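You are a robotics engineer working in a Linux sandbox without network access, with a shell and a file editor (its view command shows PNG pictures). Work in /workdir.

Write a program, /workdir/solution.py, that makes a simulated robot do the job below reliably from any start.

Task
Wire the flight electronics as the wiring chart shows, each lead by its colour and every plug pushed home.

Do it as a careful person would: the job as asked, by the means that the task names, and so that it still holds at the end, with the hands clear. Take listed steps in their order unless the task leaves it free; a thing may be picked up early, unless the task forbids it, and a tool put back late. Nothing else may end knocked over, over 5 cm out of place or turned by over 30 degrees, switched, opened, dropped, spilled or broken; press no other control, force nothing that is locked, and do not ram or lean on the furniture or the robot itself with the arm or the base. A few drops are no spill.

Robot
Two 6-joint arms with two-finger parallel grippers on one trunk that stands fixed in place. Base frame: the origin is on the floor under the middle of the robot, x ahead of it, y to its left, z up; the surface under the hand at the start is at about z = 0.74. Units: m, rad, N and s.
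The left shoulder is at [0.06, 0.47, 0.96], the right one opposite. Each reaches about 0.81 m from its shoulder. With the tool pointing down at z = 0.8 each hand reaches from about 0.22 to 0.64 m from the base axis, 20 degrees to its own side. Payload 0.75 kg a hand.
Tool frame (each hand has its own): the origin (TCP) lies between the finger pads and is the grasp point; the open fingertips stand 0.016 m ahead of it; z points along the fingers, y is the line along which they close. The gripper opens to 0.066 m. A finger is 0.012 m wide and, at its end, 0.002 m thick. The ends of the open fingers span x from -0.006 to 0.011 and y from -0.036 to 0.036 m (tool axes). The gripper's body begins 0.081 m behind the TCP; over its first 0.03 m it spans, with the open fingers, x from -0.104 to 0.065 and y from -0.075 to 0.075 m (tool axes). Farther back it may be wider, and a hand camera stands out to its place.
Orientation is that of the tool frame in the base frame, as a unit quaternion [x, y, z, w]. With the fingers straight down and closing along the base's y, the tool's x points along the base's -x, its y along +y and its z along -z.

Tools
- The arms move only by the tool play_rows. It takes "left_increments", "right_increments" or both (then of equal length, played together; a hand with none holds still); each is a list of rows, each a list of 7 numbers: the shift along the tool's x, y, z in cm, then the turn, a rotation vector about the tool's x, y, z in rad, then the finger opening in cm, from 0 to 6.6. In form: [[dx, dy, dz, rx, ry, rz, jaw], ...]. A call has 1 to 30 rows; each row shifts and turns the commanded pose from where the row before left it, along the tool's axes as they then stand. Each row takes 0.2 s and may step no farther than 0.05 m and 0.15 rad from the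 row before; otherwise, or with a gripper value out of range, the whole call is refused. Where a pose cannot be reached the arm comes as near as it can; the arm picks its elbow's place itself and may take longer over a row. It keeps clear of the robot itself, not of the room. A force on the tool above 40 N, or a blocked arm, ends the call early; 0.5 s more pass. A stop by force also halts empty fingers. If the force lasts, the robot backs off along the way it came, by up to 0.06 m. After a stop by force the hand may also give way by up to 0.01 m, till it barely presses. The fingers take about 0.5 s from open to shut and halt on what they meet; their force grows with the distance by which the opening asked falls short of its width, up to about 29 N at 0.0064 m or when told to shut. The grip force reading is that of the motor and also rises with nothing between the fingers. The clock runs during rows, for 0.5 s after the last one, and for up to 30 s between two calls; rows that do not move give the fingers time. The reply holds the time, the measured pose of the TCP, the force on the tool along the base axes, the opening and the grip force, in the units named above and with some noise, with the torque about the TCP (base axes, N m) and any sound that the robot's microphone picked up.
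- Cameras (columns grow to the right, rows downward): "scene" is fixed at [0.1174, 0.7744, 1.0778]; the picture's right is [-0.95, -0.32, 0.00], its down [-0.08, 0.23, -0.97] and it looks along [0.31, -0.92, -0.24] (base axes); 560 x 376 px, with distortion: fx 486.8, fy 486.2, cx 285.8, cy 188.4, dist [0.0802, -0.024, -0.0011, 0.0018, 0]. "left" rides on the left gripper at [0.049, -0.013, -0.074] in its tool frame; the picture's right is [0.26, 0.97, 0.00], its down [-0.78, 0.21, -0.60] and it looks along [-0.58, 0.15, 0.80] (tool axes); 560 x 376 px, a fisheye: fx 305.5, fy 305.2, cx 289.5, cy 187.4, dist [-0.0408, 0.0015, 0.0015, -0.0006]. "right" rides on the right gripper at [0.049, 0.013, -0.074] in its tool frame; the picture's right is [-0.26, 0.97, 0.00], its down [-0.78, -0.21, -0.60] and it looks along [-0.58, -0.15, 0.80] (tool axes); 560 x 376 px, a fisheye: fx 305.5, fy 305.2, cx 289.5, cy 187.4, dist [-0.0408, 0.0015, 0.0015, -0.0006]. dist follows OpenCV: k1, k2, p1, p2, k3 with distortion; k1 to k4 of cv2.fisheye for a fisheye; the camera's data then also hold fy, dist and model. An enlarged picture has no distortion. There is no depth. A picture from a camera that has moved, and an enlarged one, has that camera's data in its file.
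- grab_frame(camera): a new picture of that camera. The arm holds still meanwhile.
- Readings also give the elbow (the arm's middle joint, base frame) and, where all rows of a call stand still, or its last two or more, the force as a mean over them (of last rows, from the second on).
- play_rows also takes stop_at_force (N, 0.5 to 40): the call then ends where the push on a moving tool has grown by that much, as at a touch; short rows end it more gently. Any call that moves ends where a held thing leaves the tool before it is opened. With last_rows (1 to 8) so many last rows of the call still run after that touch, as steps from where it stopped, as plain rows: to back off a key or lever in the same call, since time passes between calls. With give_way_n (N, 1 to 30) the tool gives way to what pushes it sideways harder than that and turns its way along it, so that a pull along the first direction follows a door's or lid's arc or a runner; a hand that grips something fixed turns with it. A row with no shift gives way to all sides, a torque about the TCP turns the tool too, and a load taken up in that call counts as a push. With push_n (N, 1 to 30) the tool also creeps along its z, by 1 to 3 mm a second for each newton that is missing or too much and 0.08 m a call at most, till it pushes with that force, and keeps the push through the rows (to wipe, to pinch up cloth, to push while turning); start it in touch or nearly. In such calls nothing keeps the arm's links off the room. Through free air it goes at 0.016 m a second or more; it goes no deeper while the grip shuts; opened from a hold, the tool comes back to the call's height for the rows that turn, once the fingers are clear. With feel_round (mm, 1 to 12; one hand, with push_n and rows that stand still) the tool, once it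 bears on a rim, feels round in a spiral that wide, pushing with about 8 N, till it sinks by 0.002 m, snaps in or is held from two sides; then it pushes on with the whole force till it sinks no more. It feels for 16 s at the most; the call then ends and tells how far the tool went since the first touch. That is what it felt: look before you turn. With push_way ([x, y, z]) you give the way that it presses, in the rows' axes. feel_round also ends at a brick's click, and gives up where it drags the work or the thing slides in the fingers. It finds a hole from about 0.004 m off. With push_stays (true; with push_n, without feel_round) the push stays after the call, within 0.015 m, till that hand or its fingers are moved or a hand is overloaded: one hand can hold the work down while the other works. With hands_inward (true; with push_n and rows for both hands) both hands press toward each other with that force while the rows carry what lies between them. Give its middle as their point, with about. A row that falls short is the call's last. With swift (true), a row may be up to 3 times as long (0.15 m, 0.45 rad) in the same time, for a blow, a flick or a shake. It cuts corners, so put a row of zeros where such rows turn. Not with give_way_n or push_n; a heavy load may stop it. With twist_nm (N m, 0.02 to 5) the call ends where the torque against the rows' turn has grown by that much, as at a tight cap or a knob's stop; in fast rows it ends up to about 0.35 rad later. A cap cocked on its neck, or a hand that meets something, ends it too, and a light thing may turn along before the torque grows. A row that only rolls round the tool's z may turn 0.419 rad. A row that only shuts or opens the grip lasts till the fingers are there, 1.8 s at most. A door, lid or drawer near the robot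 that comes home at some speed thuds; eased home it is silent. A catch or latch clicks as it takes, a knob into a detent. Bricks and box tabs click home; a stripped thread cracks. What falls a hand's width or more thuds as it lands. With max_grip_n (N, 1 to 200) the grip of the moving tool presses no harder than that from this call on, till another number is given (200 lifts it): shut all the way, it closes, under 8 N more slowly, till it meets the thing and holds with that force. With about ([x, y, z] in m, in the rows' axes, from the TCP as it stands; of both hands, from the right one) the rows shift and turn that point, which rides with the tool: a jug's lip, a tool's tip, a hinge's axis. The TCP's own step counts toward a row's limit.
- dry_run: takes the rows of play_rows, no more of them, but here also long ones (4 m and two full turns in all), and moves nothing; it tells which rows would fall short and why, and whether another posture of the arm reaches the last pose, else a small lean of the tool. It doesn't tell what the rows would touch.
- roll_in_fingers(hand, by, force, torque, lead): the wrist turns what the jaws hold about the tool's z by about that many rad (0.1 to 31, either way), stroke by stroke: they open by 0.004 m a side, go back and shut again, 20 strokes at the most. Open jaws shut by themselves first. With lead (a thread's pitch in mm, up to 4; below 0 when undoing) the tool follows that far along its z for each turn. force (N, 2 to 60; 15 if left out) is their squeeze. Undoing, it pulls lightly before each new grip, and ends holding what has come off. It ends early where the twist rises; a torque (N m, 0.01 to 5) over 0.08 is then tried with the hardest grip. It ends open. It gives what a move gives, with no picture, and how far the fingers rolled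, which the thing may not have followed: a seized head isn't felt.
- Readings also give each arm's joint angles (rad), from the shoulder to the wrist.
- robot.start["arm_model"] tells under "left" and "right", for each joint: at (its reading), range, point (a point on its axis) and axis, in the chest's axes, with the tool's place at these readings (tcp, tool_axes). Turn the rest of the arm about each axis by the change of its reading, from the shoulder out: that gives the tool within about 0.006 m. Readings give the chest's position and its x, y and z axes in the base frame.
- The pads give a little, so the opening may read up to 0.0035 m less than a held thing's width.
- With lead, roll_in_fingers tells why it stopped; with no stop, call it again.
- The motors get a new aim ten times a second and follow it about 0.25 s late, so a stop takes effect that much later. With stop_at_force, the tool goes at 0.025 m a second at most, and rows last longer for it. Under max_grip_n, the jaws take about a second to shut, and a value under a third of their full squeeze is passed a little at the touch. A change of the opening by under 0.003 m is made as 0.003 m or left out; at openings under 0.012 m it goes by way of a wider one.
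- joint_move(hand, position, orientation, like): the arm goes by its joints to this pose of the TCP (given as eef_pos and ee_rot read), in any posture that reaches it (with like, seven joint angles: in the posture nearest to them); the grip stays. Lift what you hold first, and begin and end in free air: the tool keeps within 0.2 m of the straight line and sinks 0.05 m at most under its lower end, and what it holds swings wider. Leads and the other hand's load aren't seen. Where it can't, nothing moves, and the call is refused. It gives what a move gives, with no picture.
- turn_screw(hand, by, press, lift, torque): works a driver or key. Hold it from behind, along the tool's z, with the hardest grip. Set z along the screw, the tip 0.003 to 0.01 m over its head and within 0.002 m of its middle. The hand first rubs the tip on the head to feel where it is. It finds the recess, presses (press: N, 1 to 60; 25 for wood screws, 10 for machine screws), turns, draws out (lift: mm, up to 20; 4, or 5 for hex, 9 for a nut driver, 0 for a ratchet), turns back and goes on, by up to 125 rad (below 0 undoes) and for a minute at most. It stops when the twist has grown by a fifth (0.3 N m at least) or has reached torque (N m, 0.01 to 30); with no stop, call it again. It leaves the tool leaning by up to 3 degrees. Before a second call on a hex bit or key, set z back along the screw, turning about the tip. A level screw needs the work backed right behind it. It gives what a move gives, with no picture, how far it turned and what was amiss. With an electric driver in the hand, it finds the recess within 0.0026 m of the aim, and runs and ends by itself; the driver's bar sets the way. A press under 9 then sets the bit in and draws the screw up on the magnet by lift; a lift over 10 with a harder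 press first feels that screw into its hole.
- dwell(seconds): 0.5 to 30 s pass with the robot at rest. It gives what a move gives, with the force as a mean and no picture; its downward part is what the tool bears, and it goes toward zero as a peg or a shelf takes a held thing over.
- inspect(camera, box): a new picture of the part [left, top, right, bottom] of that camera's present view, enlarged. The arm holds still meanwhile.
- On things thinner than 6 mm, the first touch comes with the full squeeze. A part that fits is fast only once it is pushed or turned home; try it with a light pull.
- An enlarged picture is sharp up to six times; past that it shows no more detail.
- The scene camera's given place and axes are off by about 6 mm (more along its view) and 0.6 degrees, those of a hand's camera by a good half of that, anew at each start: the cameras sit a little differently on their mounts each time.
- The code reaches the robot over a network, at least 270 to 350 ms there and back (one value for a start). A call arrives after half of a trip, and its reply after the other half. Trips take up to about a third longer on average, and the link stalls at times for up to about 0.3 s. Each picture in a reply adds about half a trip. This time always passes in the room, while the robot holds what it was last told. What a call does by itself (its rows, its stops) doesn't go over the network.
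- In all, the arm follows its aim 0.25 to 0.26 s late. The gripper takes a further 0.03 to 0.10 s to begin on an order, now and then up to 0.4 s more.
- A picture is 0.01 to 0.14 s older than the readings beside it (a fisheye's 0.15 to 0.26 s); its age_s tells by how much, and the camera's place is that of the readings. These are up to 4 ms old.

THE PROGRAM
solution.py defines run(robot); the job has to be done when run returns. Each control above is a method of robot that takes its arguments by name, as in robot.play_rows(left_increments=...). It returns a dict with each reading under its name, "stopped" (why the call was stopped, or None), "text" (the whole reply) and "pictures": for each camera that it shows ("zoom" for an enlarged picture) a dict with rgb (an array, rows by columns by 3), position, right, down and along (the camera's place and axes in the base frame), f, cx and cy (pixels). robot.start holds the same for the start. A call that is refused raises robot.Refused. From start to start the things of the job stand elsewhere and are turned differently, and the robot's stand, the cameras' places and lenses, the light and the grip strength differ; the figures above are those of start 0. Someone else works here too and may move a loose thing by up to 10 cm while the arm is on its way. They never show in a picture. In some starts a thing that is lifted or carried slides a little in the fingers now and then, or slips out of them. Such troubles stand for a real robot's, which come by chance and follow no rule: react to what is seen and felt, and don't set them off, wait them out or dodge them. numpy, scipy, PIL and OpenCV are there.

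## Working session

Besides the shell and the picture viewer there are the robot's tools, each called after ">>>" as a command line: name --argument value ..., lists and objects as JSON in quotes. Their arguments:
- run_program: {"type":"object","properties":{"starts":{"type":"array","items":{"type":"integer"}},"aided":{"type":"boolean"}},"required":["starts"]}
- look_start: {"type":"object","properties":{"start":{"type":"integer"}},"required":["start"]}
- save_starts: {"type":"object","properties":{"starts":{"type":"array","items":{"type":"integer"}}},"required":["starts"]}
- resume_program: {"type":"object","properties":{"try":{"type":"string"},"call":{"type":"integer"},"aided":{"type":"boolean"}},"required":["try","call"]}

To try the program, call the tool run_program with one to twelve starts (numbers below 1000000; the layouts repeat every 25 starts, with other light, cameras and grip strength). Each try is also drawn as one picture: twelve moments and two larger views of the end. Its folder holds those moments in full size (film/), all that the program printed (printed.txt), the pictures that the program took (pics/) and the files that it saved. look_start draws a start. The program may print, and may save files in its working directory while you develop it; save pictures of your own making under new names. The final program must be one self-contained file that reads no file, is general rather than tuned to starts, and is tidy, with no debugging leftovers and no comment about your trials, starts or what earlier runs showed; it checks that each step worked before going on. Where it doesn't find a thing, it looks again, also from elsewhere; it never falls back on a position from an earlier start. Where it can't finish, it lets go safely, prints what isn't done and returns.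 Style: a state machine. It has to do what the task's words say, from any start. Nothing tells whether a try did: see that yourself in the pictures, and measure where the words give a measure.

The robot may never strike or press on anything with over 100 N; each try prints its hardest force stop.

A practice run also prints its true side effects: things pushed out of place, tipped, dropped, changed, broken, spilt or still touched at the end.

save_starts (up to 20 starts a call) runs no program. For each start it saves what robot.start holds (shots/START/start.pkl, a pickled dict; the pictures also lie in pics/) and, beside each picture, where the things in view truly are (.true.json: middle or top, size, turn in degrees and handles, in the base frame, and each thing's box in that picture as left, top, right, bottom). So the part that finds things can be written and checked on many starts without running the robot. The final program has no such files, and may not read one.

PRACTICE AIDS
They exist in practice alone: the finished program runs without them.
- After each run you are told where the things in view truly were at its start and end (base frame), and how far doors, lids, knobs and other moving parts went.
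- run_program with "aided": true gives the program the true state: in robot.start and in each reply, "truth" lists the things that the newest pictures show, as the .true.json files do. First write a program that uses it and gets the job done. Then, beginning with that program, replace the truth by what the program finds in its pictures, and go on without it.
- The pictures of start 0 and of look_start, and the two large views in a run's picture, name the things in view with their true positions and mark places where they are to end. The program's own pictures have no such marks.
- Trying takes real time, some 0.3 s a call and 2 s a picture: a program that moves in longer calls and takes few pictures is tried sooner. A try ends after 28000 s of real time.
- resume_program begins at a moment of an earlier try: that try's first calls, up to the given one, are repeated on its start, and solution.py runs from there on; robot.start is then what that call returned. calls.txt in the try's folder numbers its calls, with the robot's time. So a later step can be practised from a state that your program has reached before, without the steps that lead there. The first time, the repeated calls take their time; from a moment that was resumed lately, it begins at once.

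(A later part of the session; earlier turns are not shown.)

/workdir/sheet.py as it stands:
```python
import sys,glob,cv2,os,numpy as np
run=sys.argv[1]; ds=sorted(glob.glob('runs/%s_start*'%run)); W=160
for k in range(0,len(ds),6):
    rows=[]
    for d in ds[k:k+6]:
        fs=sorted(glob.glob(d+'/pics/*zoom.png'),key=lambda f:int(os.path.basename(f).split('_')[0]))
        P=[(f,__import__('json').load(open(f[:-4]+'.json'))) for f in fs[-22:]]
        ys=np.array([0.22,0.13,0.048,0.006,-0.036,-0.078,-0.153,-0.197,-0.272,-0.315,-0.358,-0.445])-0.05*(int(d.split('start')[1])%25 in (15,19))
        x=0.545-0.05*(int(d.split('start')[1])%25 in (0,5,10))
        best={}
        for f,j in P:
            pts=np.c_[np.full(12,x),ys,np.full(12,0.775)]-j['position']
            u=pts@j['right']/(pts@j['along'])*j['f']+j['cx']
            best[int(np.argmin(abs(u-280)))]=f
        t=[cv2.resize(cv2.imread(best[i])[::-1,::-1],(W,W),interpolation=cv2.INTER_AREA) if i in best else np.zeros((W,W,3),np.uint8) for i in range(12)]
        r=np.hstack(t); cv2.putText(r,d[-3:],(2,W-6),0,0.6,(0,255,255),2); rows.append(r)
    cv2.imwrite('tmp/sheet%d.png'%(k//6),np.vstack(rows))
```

View /workdir/tmp/sheet0.png

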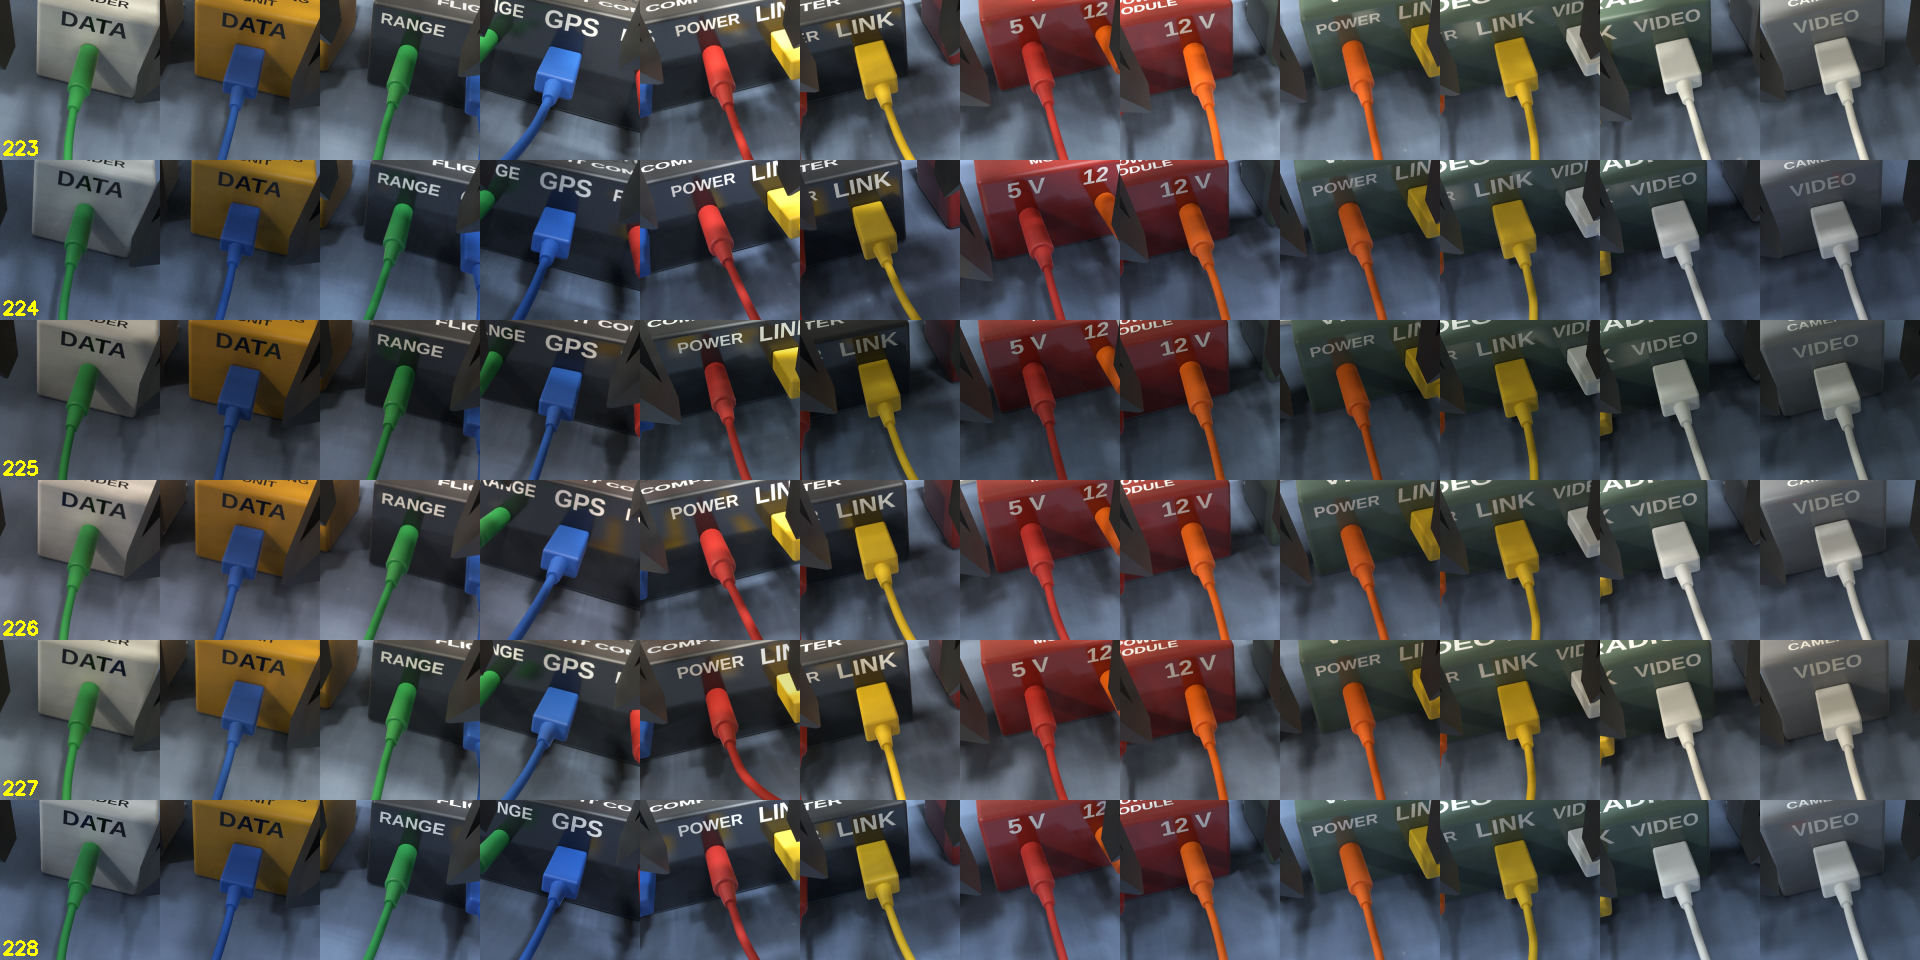

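View /workdir/tmp/sheet1.png

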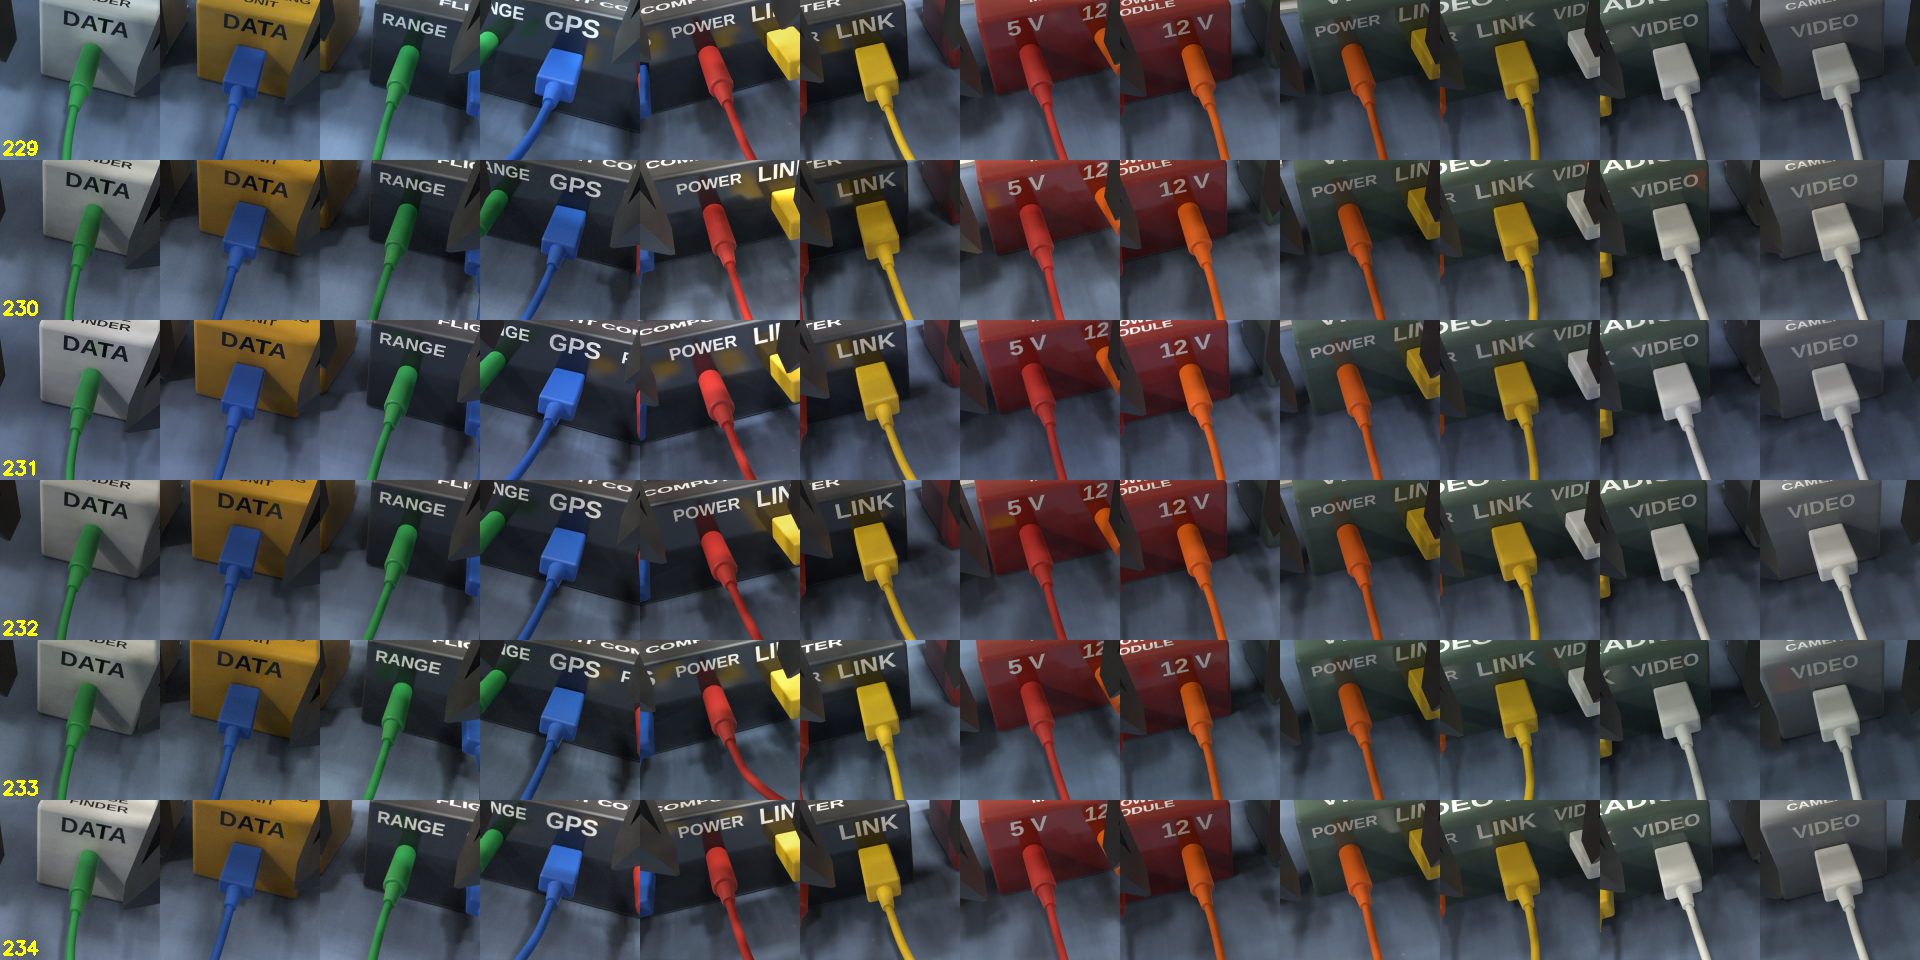

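>>> run_program --starts '[235,236,237,238,239,240,241,242,243,244,245,247]'

```text
start 235: the program ran to its end; ended at 1314 s after 738 calls; force stops 2, the hardest at 40 N; side effects: none; picture: runs/052_start235/film.png
truly, at the start (base frame, m): green lead middle [0.276, 0.086, 0.743]; green plug middle [0.399, 0.057, 0.745], turned -117.0 degrees; green plug middle [0.373, 0.007, 0.745], turned -117.0 degrees; blue lead middle [0.284, 0.143, 0.743]; blue plug middle [0.385, 0.211, 0.745], turned -72.0 degrees; blue plug middle [0.407, 0.159, 0.745], turned -67.0 degrees; red lead middle [0.271, -0.193, 0.742]; red plug middle [0.366, -0.114, 0.746], turned -63.0 degrees; red plug middle [0.391, -0.163, 0.746], turned -63.0 degrees; yellow lead middle [0.343, -0.049, 0.742]; yellow plug middle [0.466, -0.026, 0.746], turned -92.0 degrees; yellow plug middle [0.464, -0.082, 0.746], turned -92.0 degrees; orange lead middle [0.265, -0.371, 0.744]; orange plug middle [0.386, -0.41, 0.746], turned -122.0 degrees; orange plug middle [0.351, -0.457, 0.746], turned -119.0 degrees; white lead middle [0.328, -0.386, 0.743]
truly, at the end (base frame, m): green lead middle [0.383, 0.122, 0.756]; green plug middle [0.498, 0.22, 0.772], turned -90.0 degrees; green plug middle [0.498, 0.048, 0.772], turned -90.0 degrees; blue lead middle [0.382, 0.093, 0.755]; blue plug middle [0.495, 0.13, 0.772], turned -90.0 degrees; blue plug middle [0.495, 0.007, 0.771], turned -92.0 degrees; red lead middle [0.388, -0.129, 0.756]; red plug middle [0.496, -0.036, 0.773], turned -90.0 degrees; red plug middle [0.495, -0.153, 0.773], turned -89.0 degrees; yellow lead middle [0.391, -0.184, 0.759]; yellow plug middle [0.497, -0.078, 0.772], turned -90.0 degrees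; orange lead middle [0.377, -0.229, 0.754]; orange plug middle [0.495, -0.197, 0.771], turned -90.0 degrees; orange plug middle [0.495, -0.272, 0.772], turned -90.0 degrees; white lead middle [0.377, -0.41, 0.757]; white plug middle [0.495, -0.445, 0.773], turned -90.0 degrees

start 236: the program ran to its end; ended at 837 s after 495 calls; force stops 1, the hardest at 40 N; side effects: none; picture: runs/052_start236/film.png
truly, at the start (base frame, m): green lead middle [0.381, 0.078, 0.742]; green plug middle [0.512, 0.074, 0.745], turned -100.0 degrees; green plug middle [0.488, 0.027, 0.745], turned -107.0 degrees; blue lead middle [0.391, 0.287, 0.742]; blue plug middle [0.511, 0.258, 0.745], turned -117.0 degrees; blue plug middle [0.486, 0.208, 0.745], turned -117.0 degrees; red lead middle [0.306, -0.173, 0.742]; red plug middle [0.429, -0.158, 0.746], turned -96.0 degrees; red plug middle [0.423, -0.214, 0.746], turned -96.0 degrees; yellow lead middle [0.378, -0.009, 0.742]; yellow plug middle [0.499, -0.029, 0.746], turned -106.0 degrees; yellow plug middle [0.483, -0.082, 0.746], turned -115.0 degrees; orange lead middle [0.324, -0.423, 0.742]; orange plug middle [0.445, -0.397, 0.746], turned -91.0 degrees; orange plug middle [0.444, -0.453, 0.746], turned -91.0 degrees; white lead middle [0.286, -0.301, 0.742]
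truly, at the end (base frame, m): green lead middle [0.433, 0.119, 0.757]; green plug middle [0.548, 0.22, 0.772], turned -90.0 degrees; green plug middle [0.548, 0.048, 0.772], turned -90.0 degrees; blue lead middle [0.43, 0.086, 0.756]; blue plug middle [0.545, 0.13, 0.772], turned -90.0 degrees; blue plug middle [0.545, 0.006, 0.772], turned -90.0 degrees; red lead middle [0.428, -0.107, 0.755]; red plug middle [0.545, -0.037, 0.772], turned -88.0 degrees; red plug middle [0.546, -0.153, 0.772], turned -90.0 degrees; yellow lead middle [0.439, -0.196, 0.758]; yellow plug middle [0.547, -0.078, 0.772], turned -90.0 degrees; yellow plug middle [0.547, -0.315, 0.772], turned -90.0 degrees; orange lead middle [0.427, -0.227, 0.755]; orange plug middle [0.545, -0.197, 0.773], turned -89.0 degrees; orange plug middle [0.545, -0.272, 0.773], turned -89.0 degrees; white lead middle [0.427, -0.41, 0.756]

start 237: the program ran to its end; ended at 1080 s after 630 calls; force stops 0; side effects: none; picture: runs/052_start237/film.png
truly, at the start (base frame, m): green lead middle [0.318, 0.007, 0.744]; green plug middle [0.407, 0.086, 0.745], turned -62.0 degrees; green plug middle [0.447, 0.04, 0.746], turned -67.0 degrees; blue lead middle [0.359, 0.189, 0.742]; blue plug middle [0.48, 0.214, 0.745], turned -91.0 degrees; blue plug middle [0.478, 0.158, 0.745], turned -91.0 degrees; red lead middle [0.311, -0.21, 0.742]; red plug middle [0.423, -0.158, 0.746], turned -78.0 degrees; red plug middle [0.434, -0.212, 0.746], turned -78.0 degrees; yellow lead middle [0.343, -0.022, 0.743]; yellow plug middle [0.468, -0.041, 0.746], turned -111.0 degrees; yellow plug middle [0.445, -0.092, 0.746], turned -112.0 degrees; orange lead middle [0.388, -0.422, 0.742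]; orange plug middle [0.511, -0.435, 0.746], turned -109.0 degrees; orange plug middle [0.493, -0.488, 0.746], turned -109.0 degrees; white lead middle [0.315, -0.312, 0.742]
truly, at the end (base frame, m): green lead middle [0.432, 0.13, 0.756]; green plug middle [0.548, 0.22, 0.772], turned -90.0 degrees; green plug middle [0.548, 0.048, 0.772], turned -90.0 degrees; blue lead middle [0.429, 0.083, 0.755]; blue plug middle [0.545, 0.13, 0.772], turned -90.0 degrees; blue plug middle [0.545, 0.006, 0.772], turned -90.0 degrees; red lead middle [0.428, -0.097, 0.756]; red plug middle [0.546, -0.036, 0.772], turned -90.0 degrees; red plug middle [0.545, -0.153, 0.773], turned -90.0 degrees; yellow lead middle [0.44, -0.196, 0.754]; yellow plug middle [0.547, -0.078, 0.772], turned -90.0 degrees; yellow plug middle [0.547, -0.315, 0.772], turned -90.0 degrees; orange lead middle [0.427, -0.225, 0.756]; orange plug middle [0.545, -0.197, 0.773], turned -89.0 degrees; orange plug middle [0.546, -0.272, 0.772], turned -90.0 degrees; white lead middle [0.427, -0.393, 0.756]

start 238: the program ran to its end; ended at 911 s after 588 calls; force stops 0; side effects: none; picture: runs/052_start238/film.png
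truly, at the start (base frame, m): green lead middle [0.388, 0.122, 0.742]; green plug middle [0.513, 0.116, 0.745], turned -106.0 degrees; green plug middle [0.499, 0.062, 0.745], turned -106.0 degrees; blue lead middle [0.359, 0.237, 0.742]; blue plug middle [0.481, 0.256, 0.745], turned -94.0 degrees; blue plug middle [0.476, 0.2, 0.745], turned -94.0 degrees; red lead middle [0.365, -0.164, 0.742]; red plug middle [0.487, -0.146, 0.746], turned -95.0 degrees; red plug middle [0.482, -0.201, 0.746], turned -95.0 degrees; yellow lead middle [0.34, -0.024, 0.742]; yellow plug middle [0.463, -0.05, 0.746], turned -115.0 degrees; yellow plug middle [0.439, -0.101, 0.746], turned -115.0 degrees; orange lead middle [0.348, -0.393, 0.742]; orange plug middle [0.466, -0.429, 0.746], turned -120.0 degrees; orange plug middle [0.438, -0.477, 0.746], turned -120.0 degrees; white lead middle [0.271, -0.236, 0.742]
truly, at the end (base frame, m): green lead middle [0.432, 0.129, 0.755]; green plug middle [0.548, 0.22, 0.772], turned -90.0 degrees; green plug middle [0.548, 0.048, 0.772], turned -90.0 degrees; blue lead middle [0.428, 0.068, 0.755]; blue plug middle [0.545, 0.13, 0.772], turned -90.0 degrees; blue plug middle [0.546, 0.006, 0.772], turned -90.0 degrees; red lead middle [0.429, -0.106, 0.754]; red plug middle [0.546, -0.036, 0.772], turned -89.0 degrees; yellow lead middle [0.439, -0.193, 0.758]; yellow plug middle [0.547, -0.078, 0.772], turned -90.0 degrees; yellow plug middle [0.547, -0.315, 0.772], turned -91.0 degrees; orange lead middle [0.427, -0.228, 0.754]; white lead middle [0.427, -0.399, 0.757]; white plug middle [0.545, -0.358, 0.773], turned -90.0 degrees; white plug middle [0.545, -0.445, 0.772], turned -90.0 degrees; metal pry tool middle [0.549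, 0.61, 0.781], turned -90.0 degrees

start 239: the program ran to its end; ended at 873 s after 550 calls; force stops 0; side effects: none; picture: runs/052_start239/film.png
truly, at the start (base frame, m): green lead middle [0.378, 0.104, 0.742]; green plug middle [0.503, 0.119, 0.745], turned -96.0 degrees; green plug middle [0.497, 0.064, 0.745], turned -96.0 degrees; blue lead middle [0.364, 0.254, 0.742]; blue plug middle [0.487, 0.239, 0.745], turned -110.0 degrees; blue plug middle [0.467, 0.186, 0.745], turned -110.0 degrees; red lead middle [0.367, -0.196, 0.742]; red plug middle [0.482, -0.15, 0.746], turned -81.0 degrees; red plug middle [0.49, -0.205, 0.746], turned -81.0 degrees; yellow lead middle [0.391, -0.035, 0.742]; yellow plug middle [0.513, -0.008, 0.746], turned -91.0 degrees; yellow plug middle [0.512, -0.064, 0.746], turned -91.0 degrees; orange lead middle [0.266, -0.324, 0.741]; orange plug middle [0.384, -0.358, 0.746], turned -119.0 degrees; orange plug middle [0.357, -0.406, 0.746], turned -119.0 degrees; white lead middle [0.384, -0.372, 0.746]
truly, at the end (base frame, m): green lead middle [0.431, 0.132, 0.756]; green plug middle [0.548, 0.22, 0.772], turned -90.0 degrees; green plug middle [0.548, 0.048, 0.772], turned -90.0 degrees; blue lead middle [0.43, 0.084, 0.755]; blue plug middle [0.545, 0.13, 0.772], turned -90.0 degrees; blue plug middle [0.545, 0.006, 0.772], turned -90.0 degrees; red lead middle [0.429, -0.107, 0.754]; red plug middle [0.545, -0.037, 0.771], turned -88.0 degrees; red plug middle [0.545, -0.153, 0.772], turned -90.0 degrees; yellow lead middle [0.44, -0.192, 0.758]; yellow plug middle [0.547, -0.078, 0.772], turned -90.0 degrees; yellow plug middle [0.547, -0.315, 0.773], turned -90.0 degrees; orange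 lead middle [0.427, -0.239, 0.755]; orange plug middle [0.545, -0.197, 0.773], turned -90.0 degrees; white lead middle [0.428, -0.413, 0.758]; white plug middle [0.545, -0.358, 0.773], turned -90.0 degrees

start 240: the program ran to its end; ended at 1004 s after 592 calls; force stops 1, the hardest at 40 N; side effects: none; picture: runs/052_start240/film.png
truly, at the start (base frame, m): green lead middle [0.383, 0.022, 0.742]; green plug middle [0.509, 0.017, 0.745], turned -105.0 degrees; green plug middle [0.494, -0.037, 0.745], turned -105.0 degrees; blue lead middle [0.344, 0.147, 0.742]; blue plug middle [0.465, 0.171, 0.745], turned -92.0 degrees; blue plug middle [0.463, 0.115, 0.745], turned -92.0 degrees; red lead middle [0.371, -0.289, 0.742]; red plug middle [0.453, -0.197, 0.746], turned -55.0 degrees; red plug middle [0.486, -0.242, 0.746], turned -55.0 degrees; yellow lead middle [0.337, -0.084, 0.742]; yellow plug middle [0.462, -0.09, 0.746], turned -106.0 degrees; yellow plug middle [0.447, -0.144, 0.746], turned -106.0 degrees; orange lead middle [0.399, -0.536, 0.742]; orange plug middle [0.515, -0.493, 0.746], turned -83.0 degrees; orange plug middle [0.522, -0.548, 0.746], turned -83.0 degrees; white lead middle [0.349, -0.406, 0.742]
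truly, at the end (base frame, m): green lead middle [0.435, 0.071, 0.754]; green plug middle [0.548, 0.17, 0.772], turned -90.0 degrees; green plug middle [0.548, -0.002, 0.772], turned -91.0 degrees; blue lead middle [0.428, 0.025, 0.755]; blue plug middle [0.545, 0.08, 0.772], turned -90.0 degrees; red lead middle [0.428, -0.154, 0.755]; red plug middle [0.546, -0.086, 0.772], turned -90.0 degrees; red plug middle [0.545, -0.203, 0.773], turned -90.0 degrees; yellow lead middle [0.439, -0.246, 0.759]; yellow plug middle [0.547, -0.128, 0.772], turned -90.0 degrees; yellow plug middle [0.547, -0.365, 0.773], turned -90.0 degrees; orange lead middle [0.427, -0.277, 0.755]; orange plug middle [0.545, -0.322, 0.773], turned -90.0 degrees; white lead middle [0.427, -0.443, 0.757]; white plug middle [0.545, -0.408, 0.773], turned -90.0 degrees; white plug middle [0.545, -0.495, 0.773], turned -90.0 degrees

start 241: the program ran to its end; ended at 849 s after 487 calls; force stops 0; side effects: none; picture: runs/052_start241/film.png
truly, at the start (base frame, m): green lead middle [0.387, 0.131, 0.742]; green plug middle [0.509, 0.098, 0.745], turned -118.0 degrees; green plug middle [0.483, 0.049, 0.745], turned -118.0 degrees; blue lead middle [0.387, 0.231, 0.742]; blue plug middle [0.506, 0.262, 0.745], turned -88.0 degrees; blue plug middle [0.508, 0.206, 0.745], turned -88.0 degrees; red lead middle [0.304, -0.191, 0.743]; red plug middle [0.404, -0.107, 0.746], turned -61.0 degrees; red plug middle [0.425, -0.181, 0.746], turned -71.0 degrees; yellow lead middle [0.37, -0.106, 0.742]; yellow plug middle [0.494, -0.076, 0.746], turned -85.0 degrees; yellow plug middle [0.49, -0.133, 0.746], turned -84.0 degrees; orange lead middle [0.343, -0.468, 0.742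]; orange plug middle [0.439, -0.39, 0.746], turned -64.0 degrees; orange plug middle [0.464, -0.44, 0.746], turned -64.0 degrees; white lead middle [0.32, -0.373, 0.742]
truly, at the end (base frame, m): green lead middle [0.433, 0.119, 0.756]; green plug middle [0.548, 0.22, 0.772], turned -90.0 degrees; green plug middle [0.548, 0.048, 0.772], turned -90.0 degrees; blue lead middle [0.431, 0.086, 0.755]; blue plug middle [0.545, 0.13, 0.772], turned -90.0 degrees; blue plug middle [0.545, 0.006, 0.772], turned -91.0 degrees; red lead middle [0.429, -0.106, 0.755]; red plug middle [0.546, -0.036, 0.772], turned -89.0 degrees; red plug middle [0.545, -0.153, 0.773], turned -90.0 degrees; yellow lead middle [0.439, -0.196, 0.758]; yellow plug middle [0.547, -0.078, 0.772], turned -90.0 degrees; yellow plug middle [0.547, -0.315, 0.772], turned -90.0 degrees; orange lead middle [0.427, -0.226, 0.754]; orange plug middle [0.546, -0.197, 0.772], turned -89.0 degrees; orange plug middle [0.546, -0.272, 0.772], turned -90.0 degrees; white lead middle [0.427, -0.41, 0.756]

start 242: the program ran to its end; ended at 843 s after 491 calls; force stops 0; side effects: none; picture: runs/052_start242/film.png
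truly, at the start (base frame, m): green lead middle [0.353, 0.044, 0.742]; green plug middle [0.456, 0.116, 0.745], turned -68.0 degrees; green plug middle [0.477, 0.064, 0.745], turned -68.0 degrees; blue lead middle [0.344, 0.246, 0.742]; blue plug middle [0.467, 0.231, 0.745], turned -110.0 degrees; blue plug middle [0.447, 0.178, 0.745], turned -110.0 degrees; red lead middle [0.383, -0.258, 0.742]; red plug middle [0.465, -0.167, 0.746], turned -58.0 degrees; red plug middle [0.5, -0.213, 0.746], turned -56.0 degrees; yellow lead middle [0.358, -0.044, 0.742]; yellow plug middle [0.478, -0.007, 0.746], turned -86.0 degrees; yellow plug middle [0.482, -0.063, 0.746], turned -86.0 degrees; orange lead middle [0.317, -0.454, 0.742]; orange plug middle [0.424, -0.391, 0.746], turned -73.0 degrees; orange plug middle [0.441, -0.444, 0.746], turned -73.0 degrees; white lead middle [0.365, -0.314, 0.744]
truly, at the end (base frame, m): green lead middle [0.433, 0.118, 0.757]; green plug middle [0.548, 0.22, 0.772], turned -90.0 degrees; green plug middle [0.548, 0.048, 0.772], turned -90.0 degrees; blue lead middle [0.43, 0.085, 0.756]; blue plug middle [0.545, 0.13, 0.772], turned -90.0 degrees; blue plug middle [0.545, 0.006, 0.773], turned -91.0 degrees; red lead middle [0.428, -0.104, 0.755]; red plug middle [0.546, -0.036, 0.772], turned -90.0 degrees; red plug middle [0.545, -0.153, 0.773], turned -90.0 degrees; yellow lead middle [0.439, -0.196, 0.759]; yellow plug middle [0.547, -0.078, 0.772], turned -90.0 degrees; yellow plug middle [0.547, -0.315, 0.773], turned -90.0 degrees; orange lead middle [0.427, -0.225, 0.755]; orange plug middle [0.545, -0.197, 0.773], turned -90.0 degrees; orange plug middle [0.545, -0.272, 0.773], turned -90.0 degrees; white lead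 middle [0.427, -0.41, 0.757]

start 243: the program ran to its end; ended at 832 s after 504 calls; force stops 1, the hardest at 40 N; side effects: none; picture: runs/052_start243/film.png
truly, at the start (base frame, m): green lead middle [0.388, 0.079, 0.742]; green plug middle [0.514, 0.077, 0.745], turned -104.0 degrees; green plug middle [0.501, 0.023, 0.745], turned -104.0 degrees; blue lead middle [0.392, 0.218, 0.742]; blue plug middle [0.515, 0.206, 0.745], turned -109.0 degrees; blue plug middle [0.496, 0.153, 0.745], turned -109.0 degrees; red lead middle [0.361, -0.172, 0.742]; red plug middle [0.485, -0.177, 0.746], turned -105.0 degrees; red plug middle [0.47, -0.231, 0.746], turned -105.0 degrees; yellow lead middle [0.376, -0.031, 0.742]; yellow plug middle [0.497, -0.064, 0.746], turned -118.0 degrees; yellow plug middle [0.47, -0.113, 0.746], turned -118.0 degrees; orange lead middle [0.265, -0.359, 0.743]; orange plug middle [0.383, -0.389, 0.749], turned -115.0 degrees; orange plug middle [0.368, -0.421, 0.746], turned -114.0 degrees; white lead middle [0.336, -0.367, 0.742]
truly, at the end (base frame, m): green lead middle [0.433, 0.124, 0.756]; green plug middle [0.548, 0.22, 0.772], turned -90.0 degrees; green plug middle [0.548, 0.048, 0.772], turned -91.0 degrees; blue lead middle [0.434, 0.096, 0.756]; blue plug middle [0.546, 0.13, 0.772], turned -90.0 degrees; blue plug middle [0.545, 0.006, 0.772], turned -91.0 degrees; red lead middle [0.428, -0.104, 0.755]; red plug middle [0.546, -0.036, 0.772], turned -90.0 degrees; red plug middle [0.546, -0.153, 0.772], turned -90.0 degrees; yellow lead middle [0.439, -0.196, 0.758]; yellow plug middle [0.547, -0.078, 0.772], turned -90.0 degrees; yellow plug middle [0.547, -0.315, 0.772], turned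 -90.0 degrees; orange lead middle [0.427, -0.225, 0.755]; white lead middle [0.427, -0.41, 0.756]; white plug middle [0.545, -0.358, 0.772], turned -90.0 degrees; white plug middle [0.545, -0.445, 0.772], turned -90.0 degrees

start 244: the program ran to its end; ended at 1016 s after 572 calls; force stops 0; side effects: none; picture: runs/052_start244/film.png
truly, at the start (base frame, m): green lead middle [0.336, 0.043, 0.742]; green plug middle [0.461, 0.046, 0.745], turned -101.0 degrees; green plug middle [0.45, -0.009, 0.745], turned -102.0 degrees; blue lead middle [0.379, 0.198, 0.742]; blue plug middle [0.501, 0.217, 0.745], turned -94.0 degrees; blue plug middle [0.497, 0.162, 0.745], turned -94.0 degrees; red lead middle [0.391, -0.255, 0.742]; red plug middle [0.487, -0.178, 0.746], turned -64.0 degrees; red plug middle [0.511, -0.228, 0.746], turned -64.0 degrees; yellow lead middle [0.327, -0.13, 0.742]; yellow plug middle [0.435, -0.065, 0.746], turned -72.0 degrees; yellow plug middle [0.452, -0.118, 0.746], turned -72.0 degrees; orange lead middle [0.281, -0.401, 0.742]; orange plug middle [0.393, -0.349, 0.746], turned -78.0 degrees; orange plug middle [0.405, -0.403, 0.746], turned -78.0 degrees; white lead middle [0.367, -0.358, 0.743]
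truly, at the end (base frame, m): green lead middle [0.432, 0.074, 0.756]; green plug middle [0.548, 0.17, 0.772], turned -90.0 degrees; green plug middle [0.548, -0.002, 0.772], turned -90.0 degrees; blue lead middle [0.434, 0.044, 0.755]; blue plug middle [0.546, 0.08, 0.772], turned -90.0 degrees; blue plug middle [0.545, -0.044, 0.772], turned -90.0 degrees; red lead middle [0.429, -0.159, 0.754]; red plug middle [0.546, -0.086, 0.772], turned -89.0 degrees; red plug middle [0.545, -0.203, 0.773], turned -91.0 degrees; yellow lead middle [0.44, -0.244, 0.758]; yellow plug middle [0.547, -0.128, 0.772], turned -90.0 degrees; yellow plug middle [0.547, -0.365, 0.773], turned -90.0 degrees; orange lead middle [0.427, -0.276, 0.755]; orange plug middle [0.545, -0.247, 0.773], turned -90.0 degrees; orange plug middle [0.545, -0.322, 0.773], turned -89.0 degrees; white lead middle [0.428, -0.438, 0.756]

start 245: the program ran to its end; ended at 842 s after 472 calls; force stops 0; side effects: none; picture: runs/052_start245/film.png
truly, at the start (base frame, m): green lead middle [0.363, 0.101, 0.742]; green plug middle [0.489, 0.108, 0.745], turned -100.0 degrees; green plug middle [0.479, 0.053, 0.745], turned -100.0 degrees; blue lead middle [0.343, 0.196, 0.742]; blue plug middle [0.465, 0.219, 0.745], turned -92.0 degrees; blue plug middle [0.462, 0.163, 0.745], turned -92.0 degrees; red lead middle [0.34, -0.188, 0.742]; red plug middle [0.45, -0.132, 0.746], turned -76.0 degrees; red plug middle [0.464, -0.186, 0.746], turned -76.0 degrees; yellow lead middle [0.324, -0.069, 0.742]; yellow plug middle [0.436, -0.013, 0.746], turned -77.0 degrees; yellow plug middle [0.449, -0.068, 0.746], turned -77.0 degrees; orange lead middle [0.313, -0.47, 0.742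]; orange plug middle [0.41, -0.392, 0.746], turned -64.0 degrees; orange plug middle [0.434, -0.442, 0.746], turned -64.0 degrees; white lead middle [0.317, -0.316, 0.742]
truly, at the end (base frame, m): green lead middle [0.433, 0.119, 0.756]; green plug middle [0.548, 0.22, 0.772], turned -90.0 degrees; green plug middle [0.548, 0.048, 0.772], turned -90.0 degrees; blue lead middle [0.431, 0.085, 0.755]; blue plug middle [0.545, 0.13, 0.772], turned -90.0 degrees; blue plug middle [0.545, 0.006, 0.772], turned -90.0 degrees; red lead middle [0.428, -0.104, 0.755]; red plug middle [0.546, -0.036, 0.772], turned -89.0 degrees; red plug middle [0.546, -0.153, 0.772], turned -90.0 degrees; yellow lead middle [0.439, -0.196, 0.758]; yellow plug middle [0.547, -0.078, 0.772], turned -90.0 degrees; yellow plug middle [0.547, -0.315, 0.772], turned -90.0 degrees; orange lead middle [0.427, -0.227, 0.755]; orange plug middle [0.545, -0.197, 0.773], turned -90.0 degrees; orange plug middle [0.545, -0.272, 0.773], turned -91.0 degrees; white lead middle [0.427, -0.409, 0.756]

start 247: the program ran to its end; ended at 912 s after 537 calls; force stops 1, the hardest at 40 N; side effects: none; picture: runs/052_start247/film.png
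truly, at the start (base frame, m): green lead middle [0.366, 0.078, 0.743]; green plug middle [0.489, 0.114, 0.745], turned -93.0 degrees; green plug middle [0.486, 0.059, 0.745], turned -93.0 degrees; blue lead middle [0.276, 0.07, 0.742]; blue plug middle [0.386, 0.126, 0.745], turned -76.0 degrees; blue plug middle [0.4, 0.072, 0.745], turned -76.0 degrees; red lead middle [0.367, -0.174, 0.745]; red plug middle [0.485, -0.177, 0.746], turned -101.0 degrees; red plug middle [0.482, -0.227, 0.746], turned -106.0 degrees; yellow lead middle [0.385, -0.102, 0.742]; yellow plug middle [0.503, -0.053, 0.746], turned -79.0 degrees; yellow plug middle [0.508, -0.108, 0.746], turned -83.0 degrees; orange lead middle [0.362, -0.404, 0.742]; orange plug middle [0.484, -0.421, 0.746], turned -111.0 degrees; orange plug middle [0.465, -0.473, 0.746], turned -111.0 degrees; white lead middle [0.394, -0.245, 0.742]
truly, at the end (base frame, m): green lead middle [0.434, 0.117, 0.756]; green plug middle [0.548, 0.22, 0.772], turned -90.0 degrees; green plug middle [0.548, 0.048, 0.772], turned -90.0 degrees; blue lead middle [0.431, 0.089, 0.756]; blue plug middle [0.546, 0.13, 0.772], turned -90.0 degrees; blue plug middle [0.545, 0.007, 0.773], turned -92.0 degrees; red lead middle [0.429, -0.105, 0.754]; red plug middle [0.546, -0.036, 0.772], turned -90.0 degrees; red plug middle [0.546, -0.153, 0.772], turned -89.0 degrees; yellow lead middle [0.44, -0.194, 0.757]; yellow plug middle [0.548, -0.078, 0.772], turned -90.0 degrees; yellow plug middle [0.547, -0.315, 0.772], turned -90.0 degrees; orange lead middle [0.428, -0.225, 0.754]; orange plug middle [0.546, -0.197, 0.772], turned -90.0 degrees; orange plug middle [0.546, -0.272, 0.772], turned -90.0 degrees; white lead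 middle [0.427, -0.41, 0.756]
```

```bash
cd /workdir && md5sum solution.py sol_final.py runs/051_start223/solution.py runs/052_start247/solution.py && wc -c runs/052_start*/printed.txt | tail -1 && python3 sheet.py 052 && grep -n "^import\|^from" solution.py && grep -nic "start [0-9]\|trial\|debug\|truth" solution.py; sed -n 1,22p solution.py
```

```text
d1f7c73a69efc5644ec7e29b276beb16  solution.py
d1f7c73a69efc5644ec7e29b276beb16  sol_final.py
d1f7c73a69efc5644ec7e29b276beb16  runs/051_start223/solution.py
d1f7c73a69efc5644ec7e29b276beb16  runs/052_start247/solution.py
0 total
8:import collections
9:import itertools
11:import cv2
12:import numpy as np
13:from scipy.ndimage import gaussian_filter1d
14:from scipy.sparse import csr_matrix
15:from scipy.sparse.csgraph import dijkstra
16:from scipy.spatial.transform import Rotation
0
"""Wires the flight electronics: six coloured leads, each between the two sockets that the wiring chart names.

The hand cameras find the row of units by its printed port names, and the plugs by their colour and outline. Leads
that lie threaded through each other are parted first. Then each plug is taken, measured in the fingers, lined up
with its socket by sight, pushed till it snaps and looked at. At the end every socket is looked at once more.
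"""

import collections
import itertools

import cv2
import numpy as np
from scipy.ndimage import gaussian_filter1d
from scipy.sparse import csr_matrix
from scipy.sparse.csgraph import dijkstra
from scipy.spatial.transform import Rotation

MM = 0.001
DEG = np.pi / 180
EX, EY, EZ = np.eye(3)
```

View /workdir/tmp/sheet0.png

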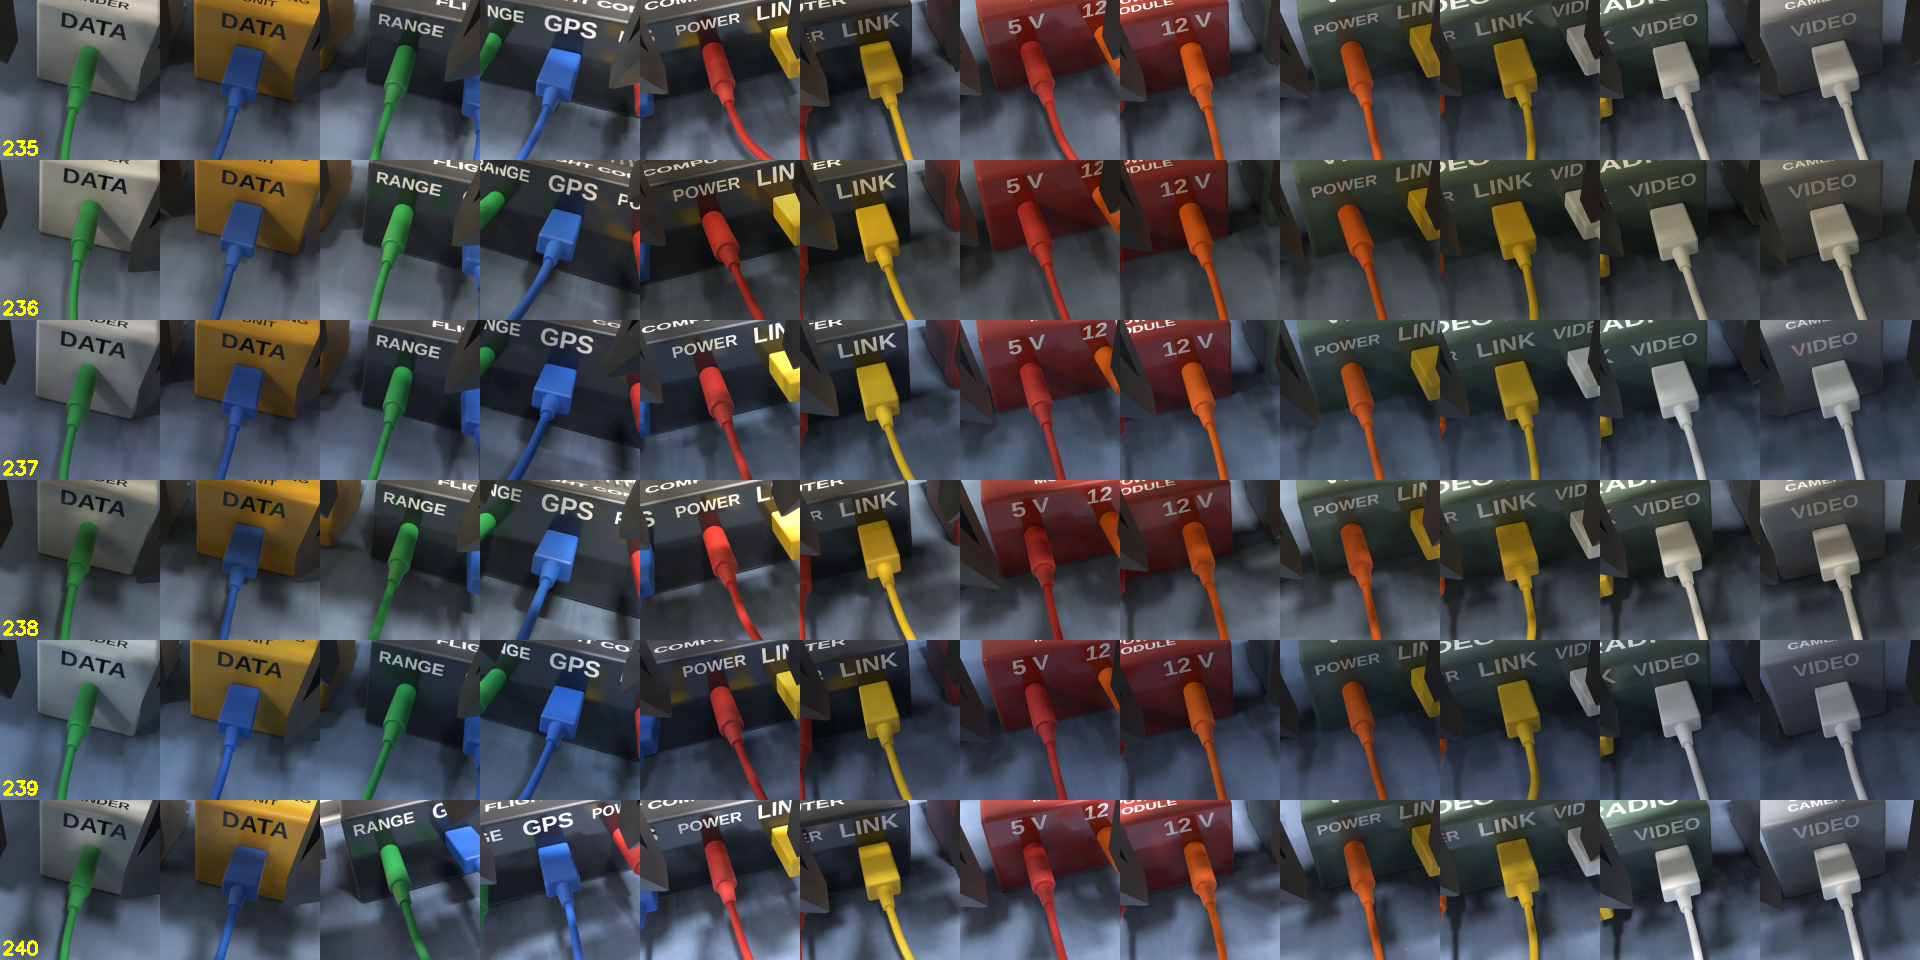

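View /workdir/tmp/sheet1.png

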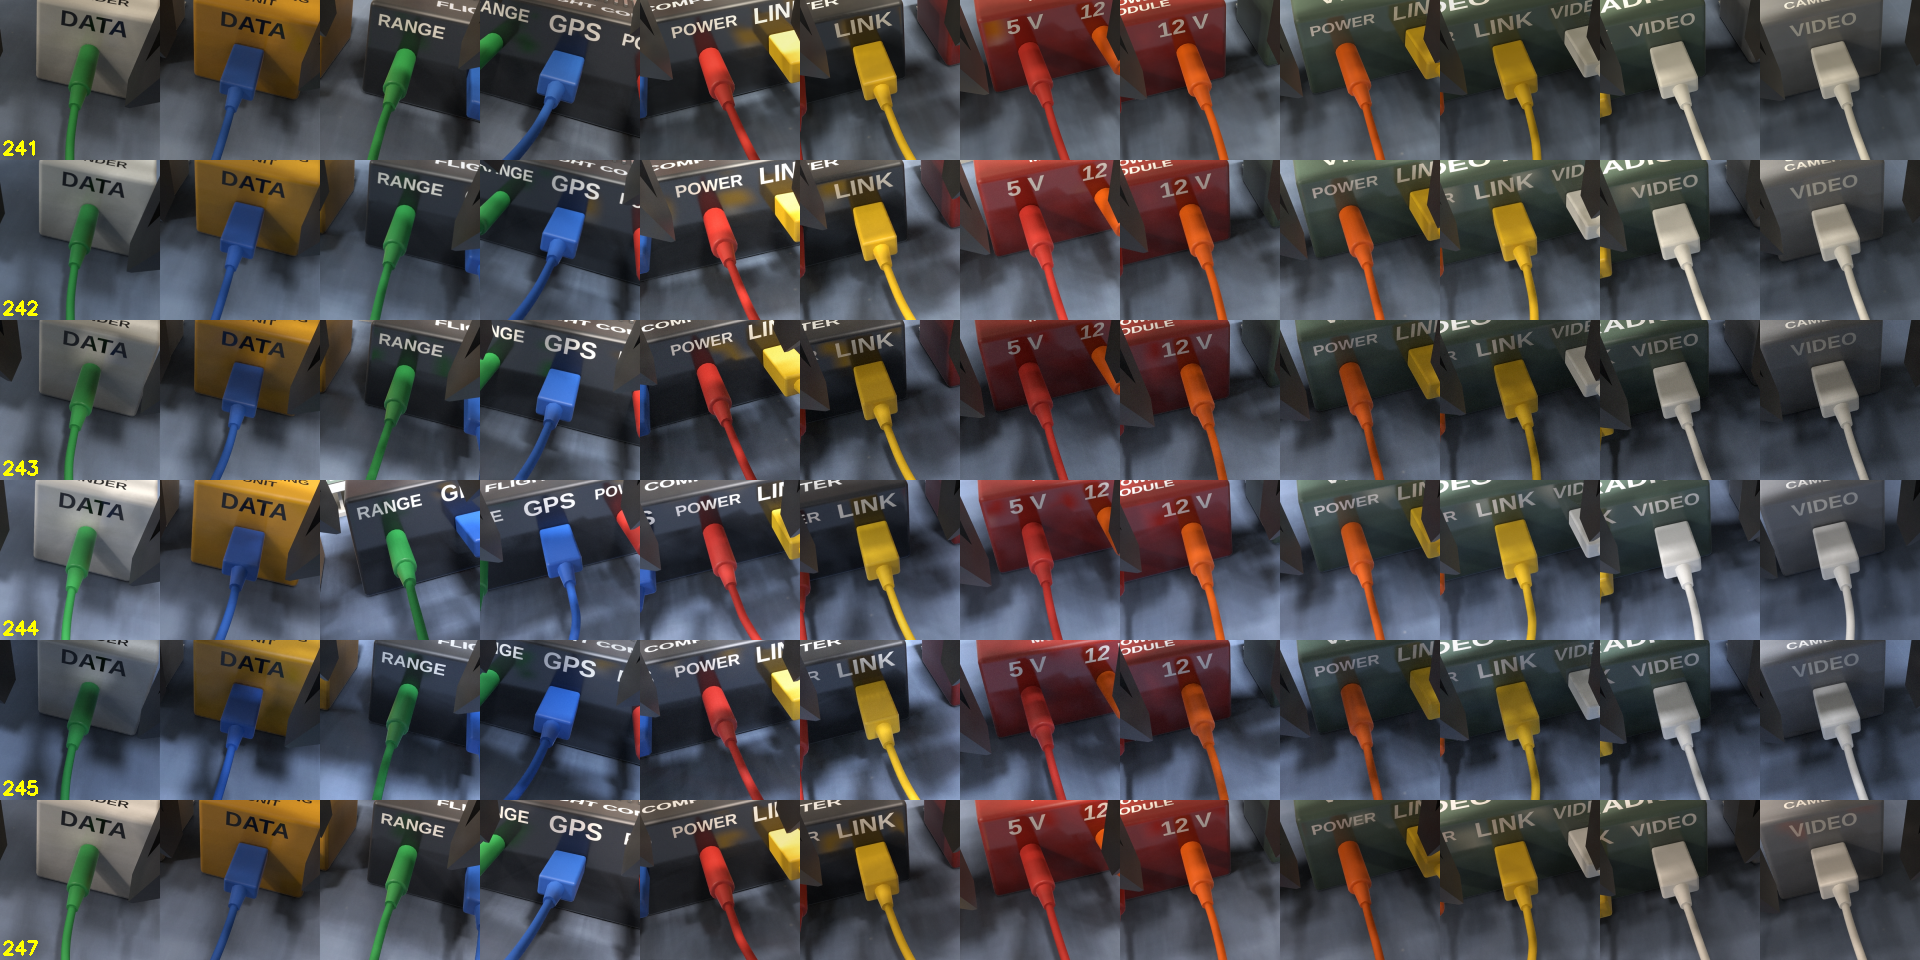

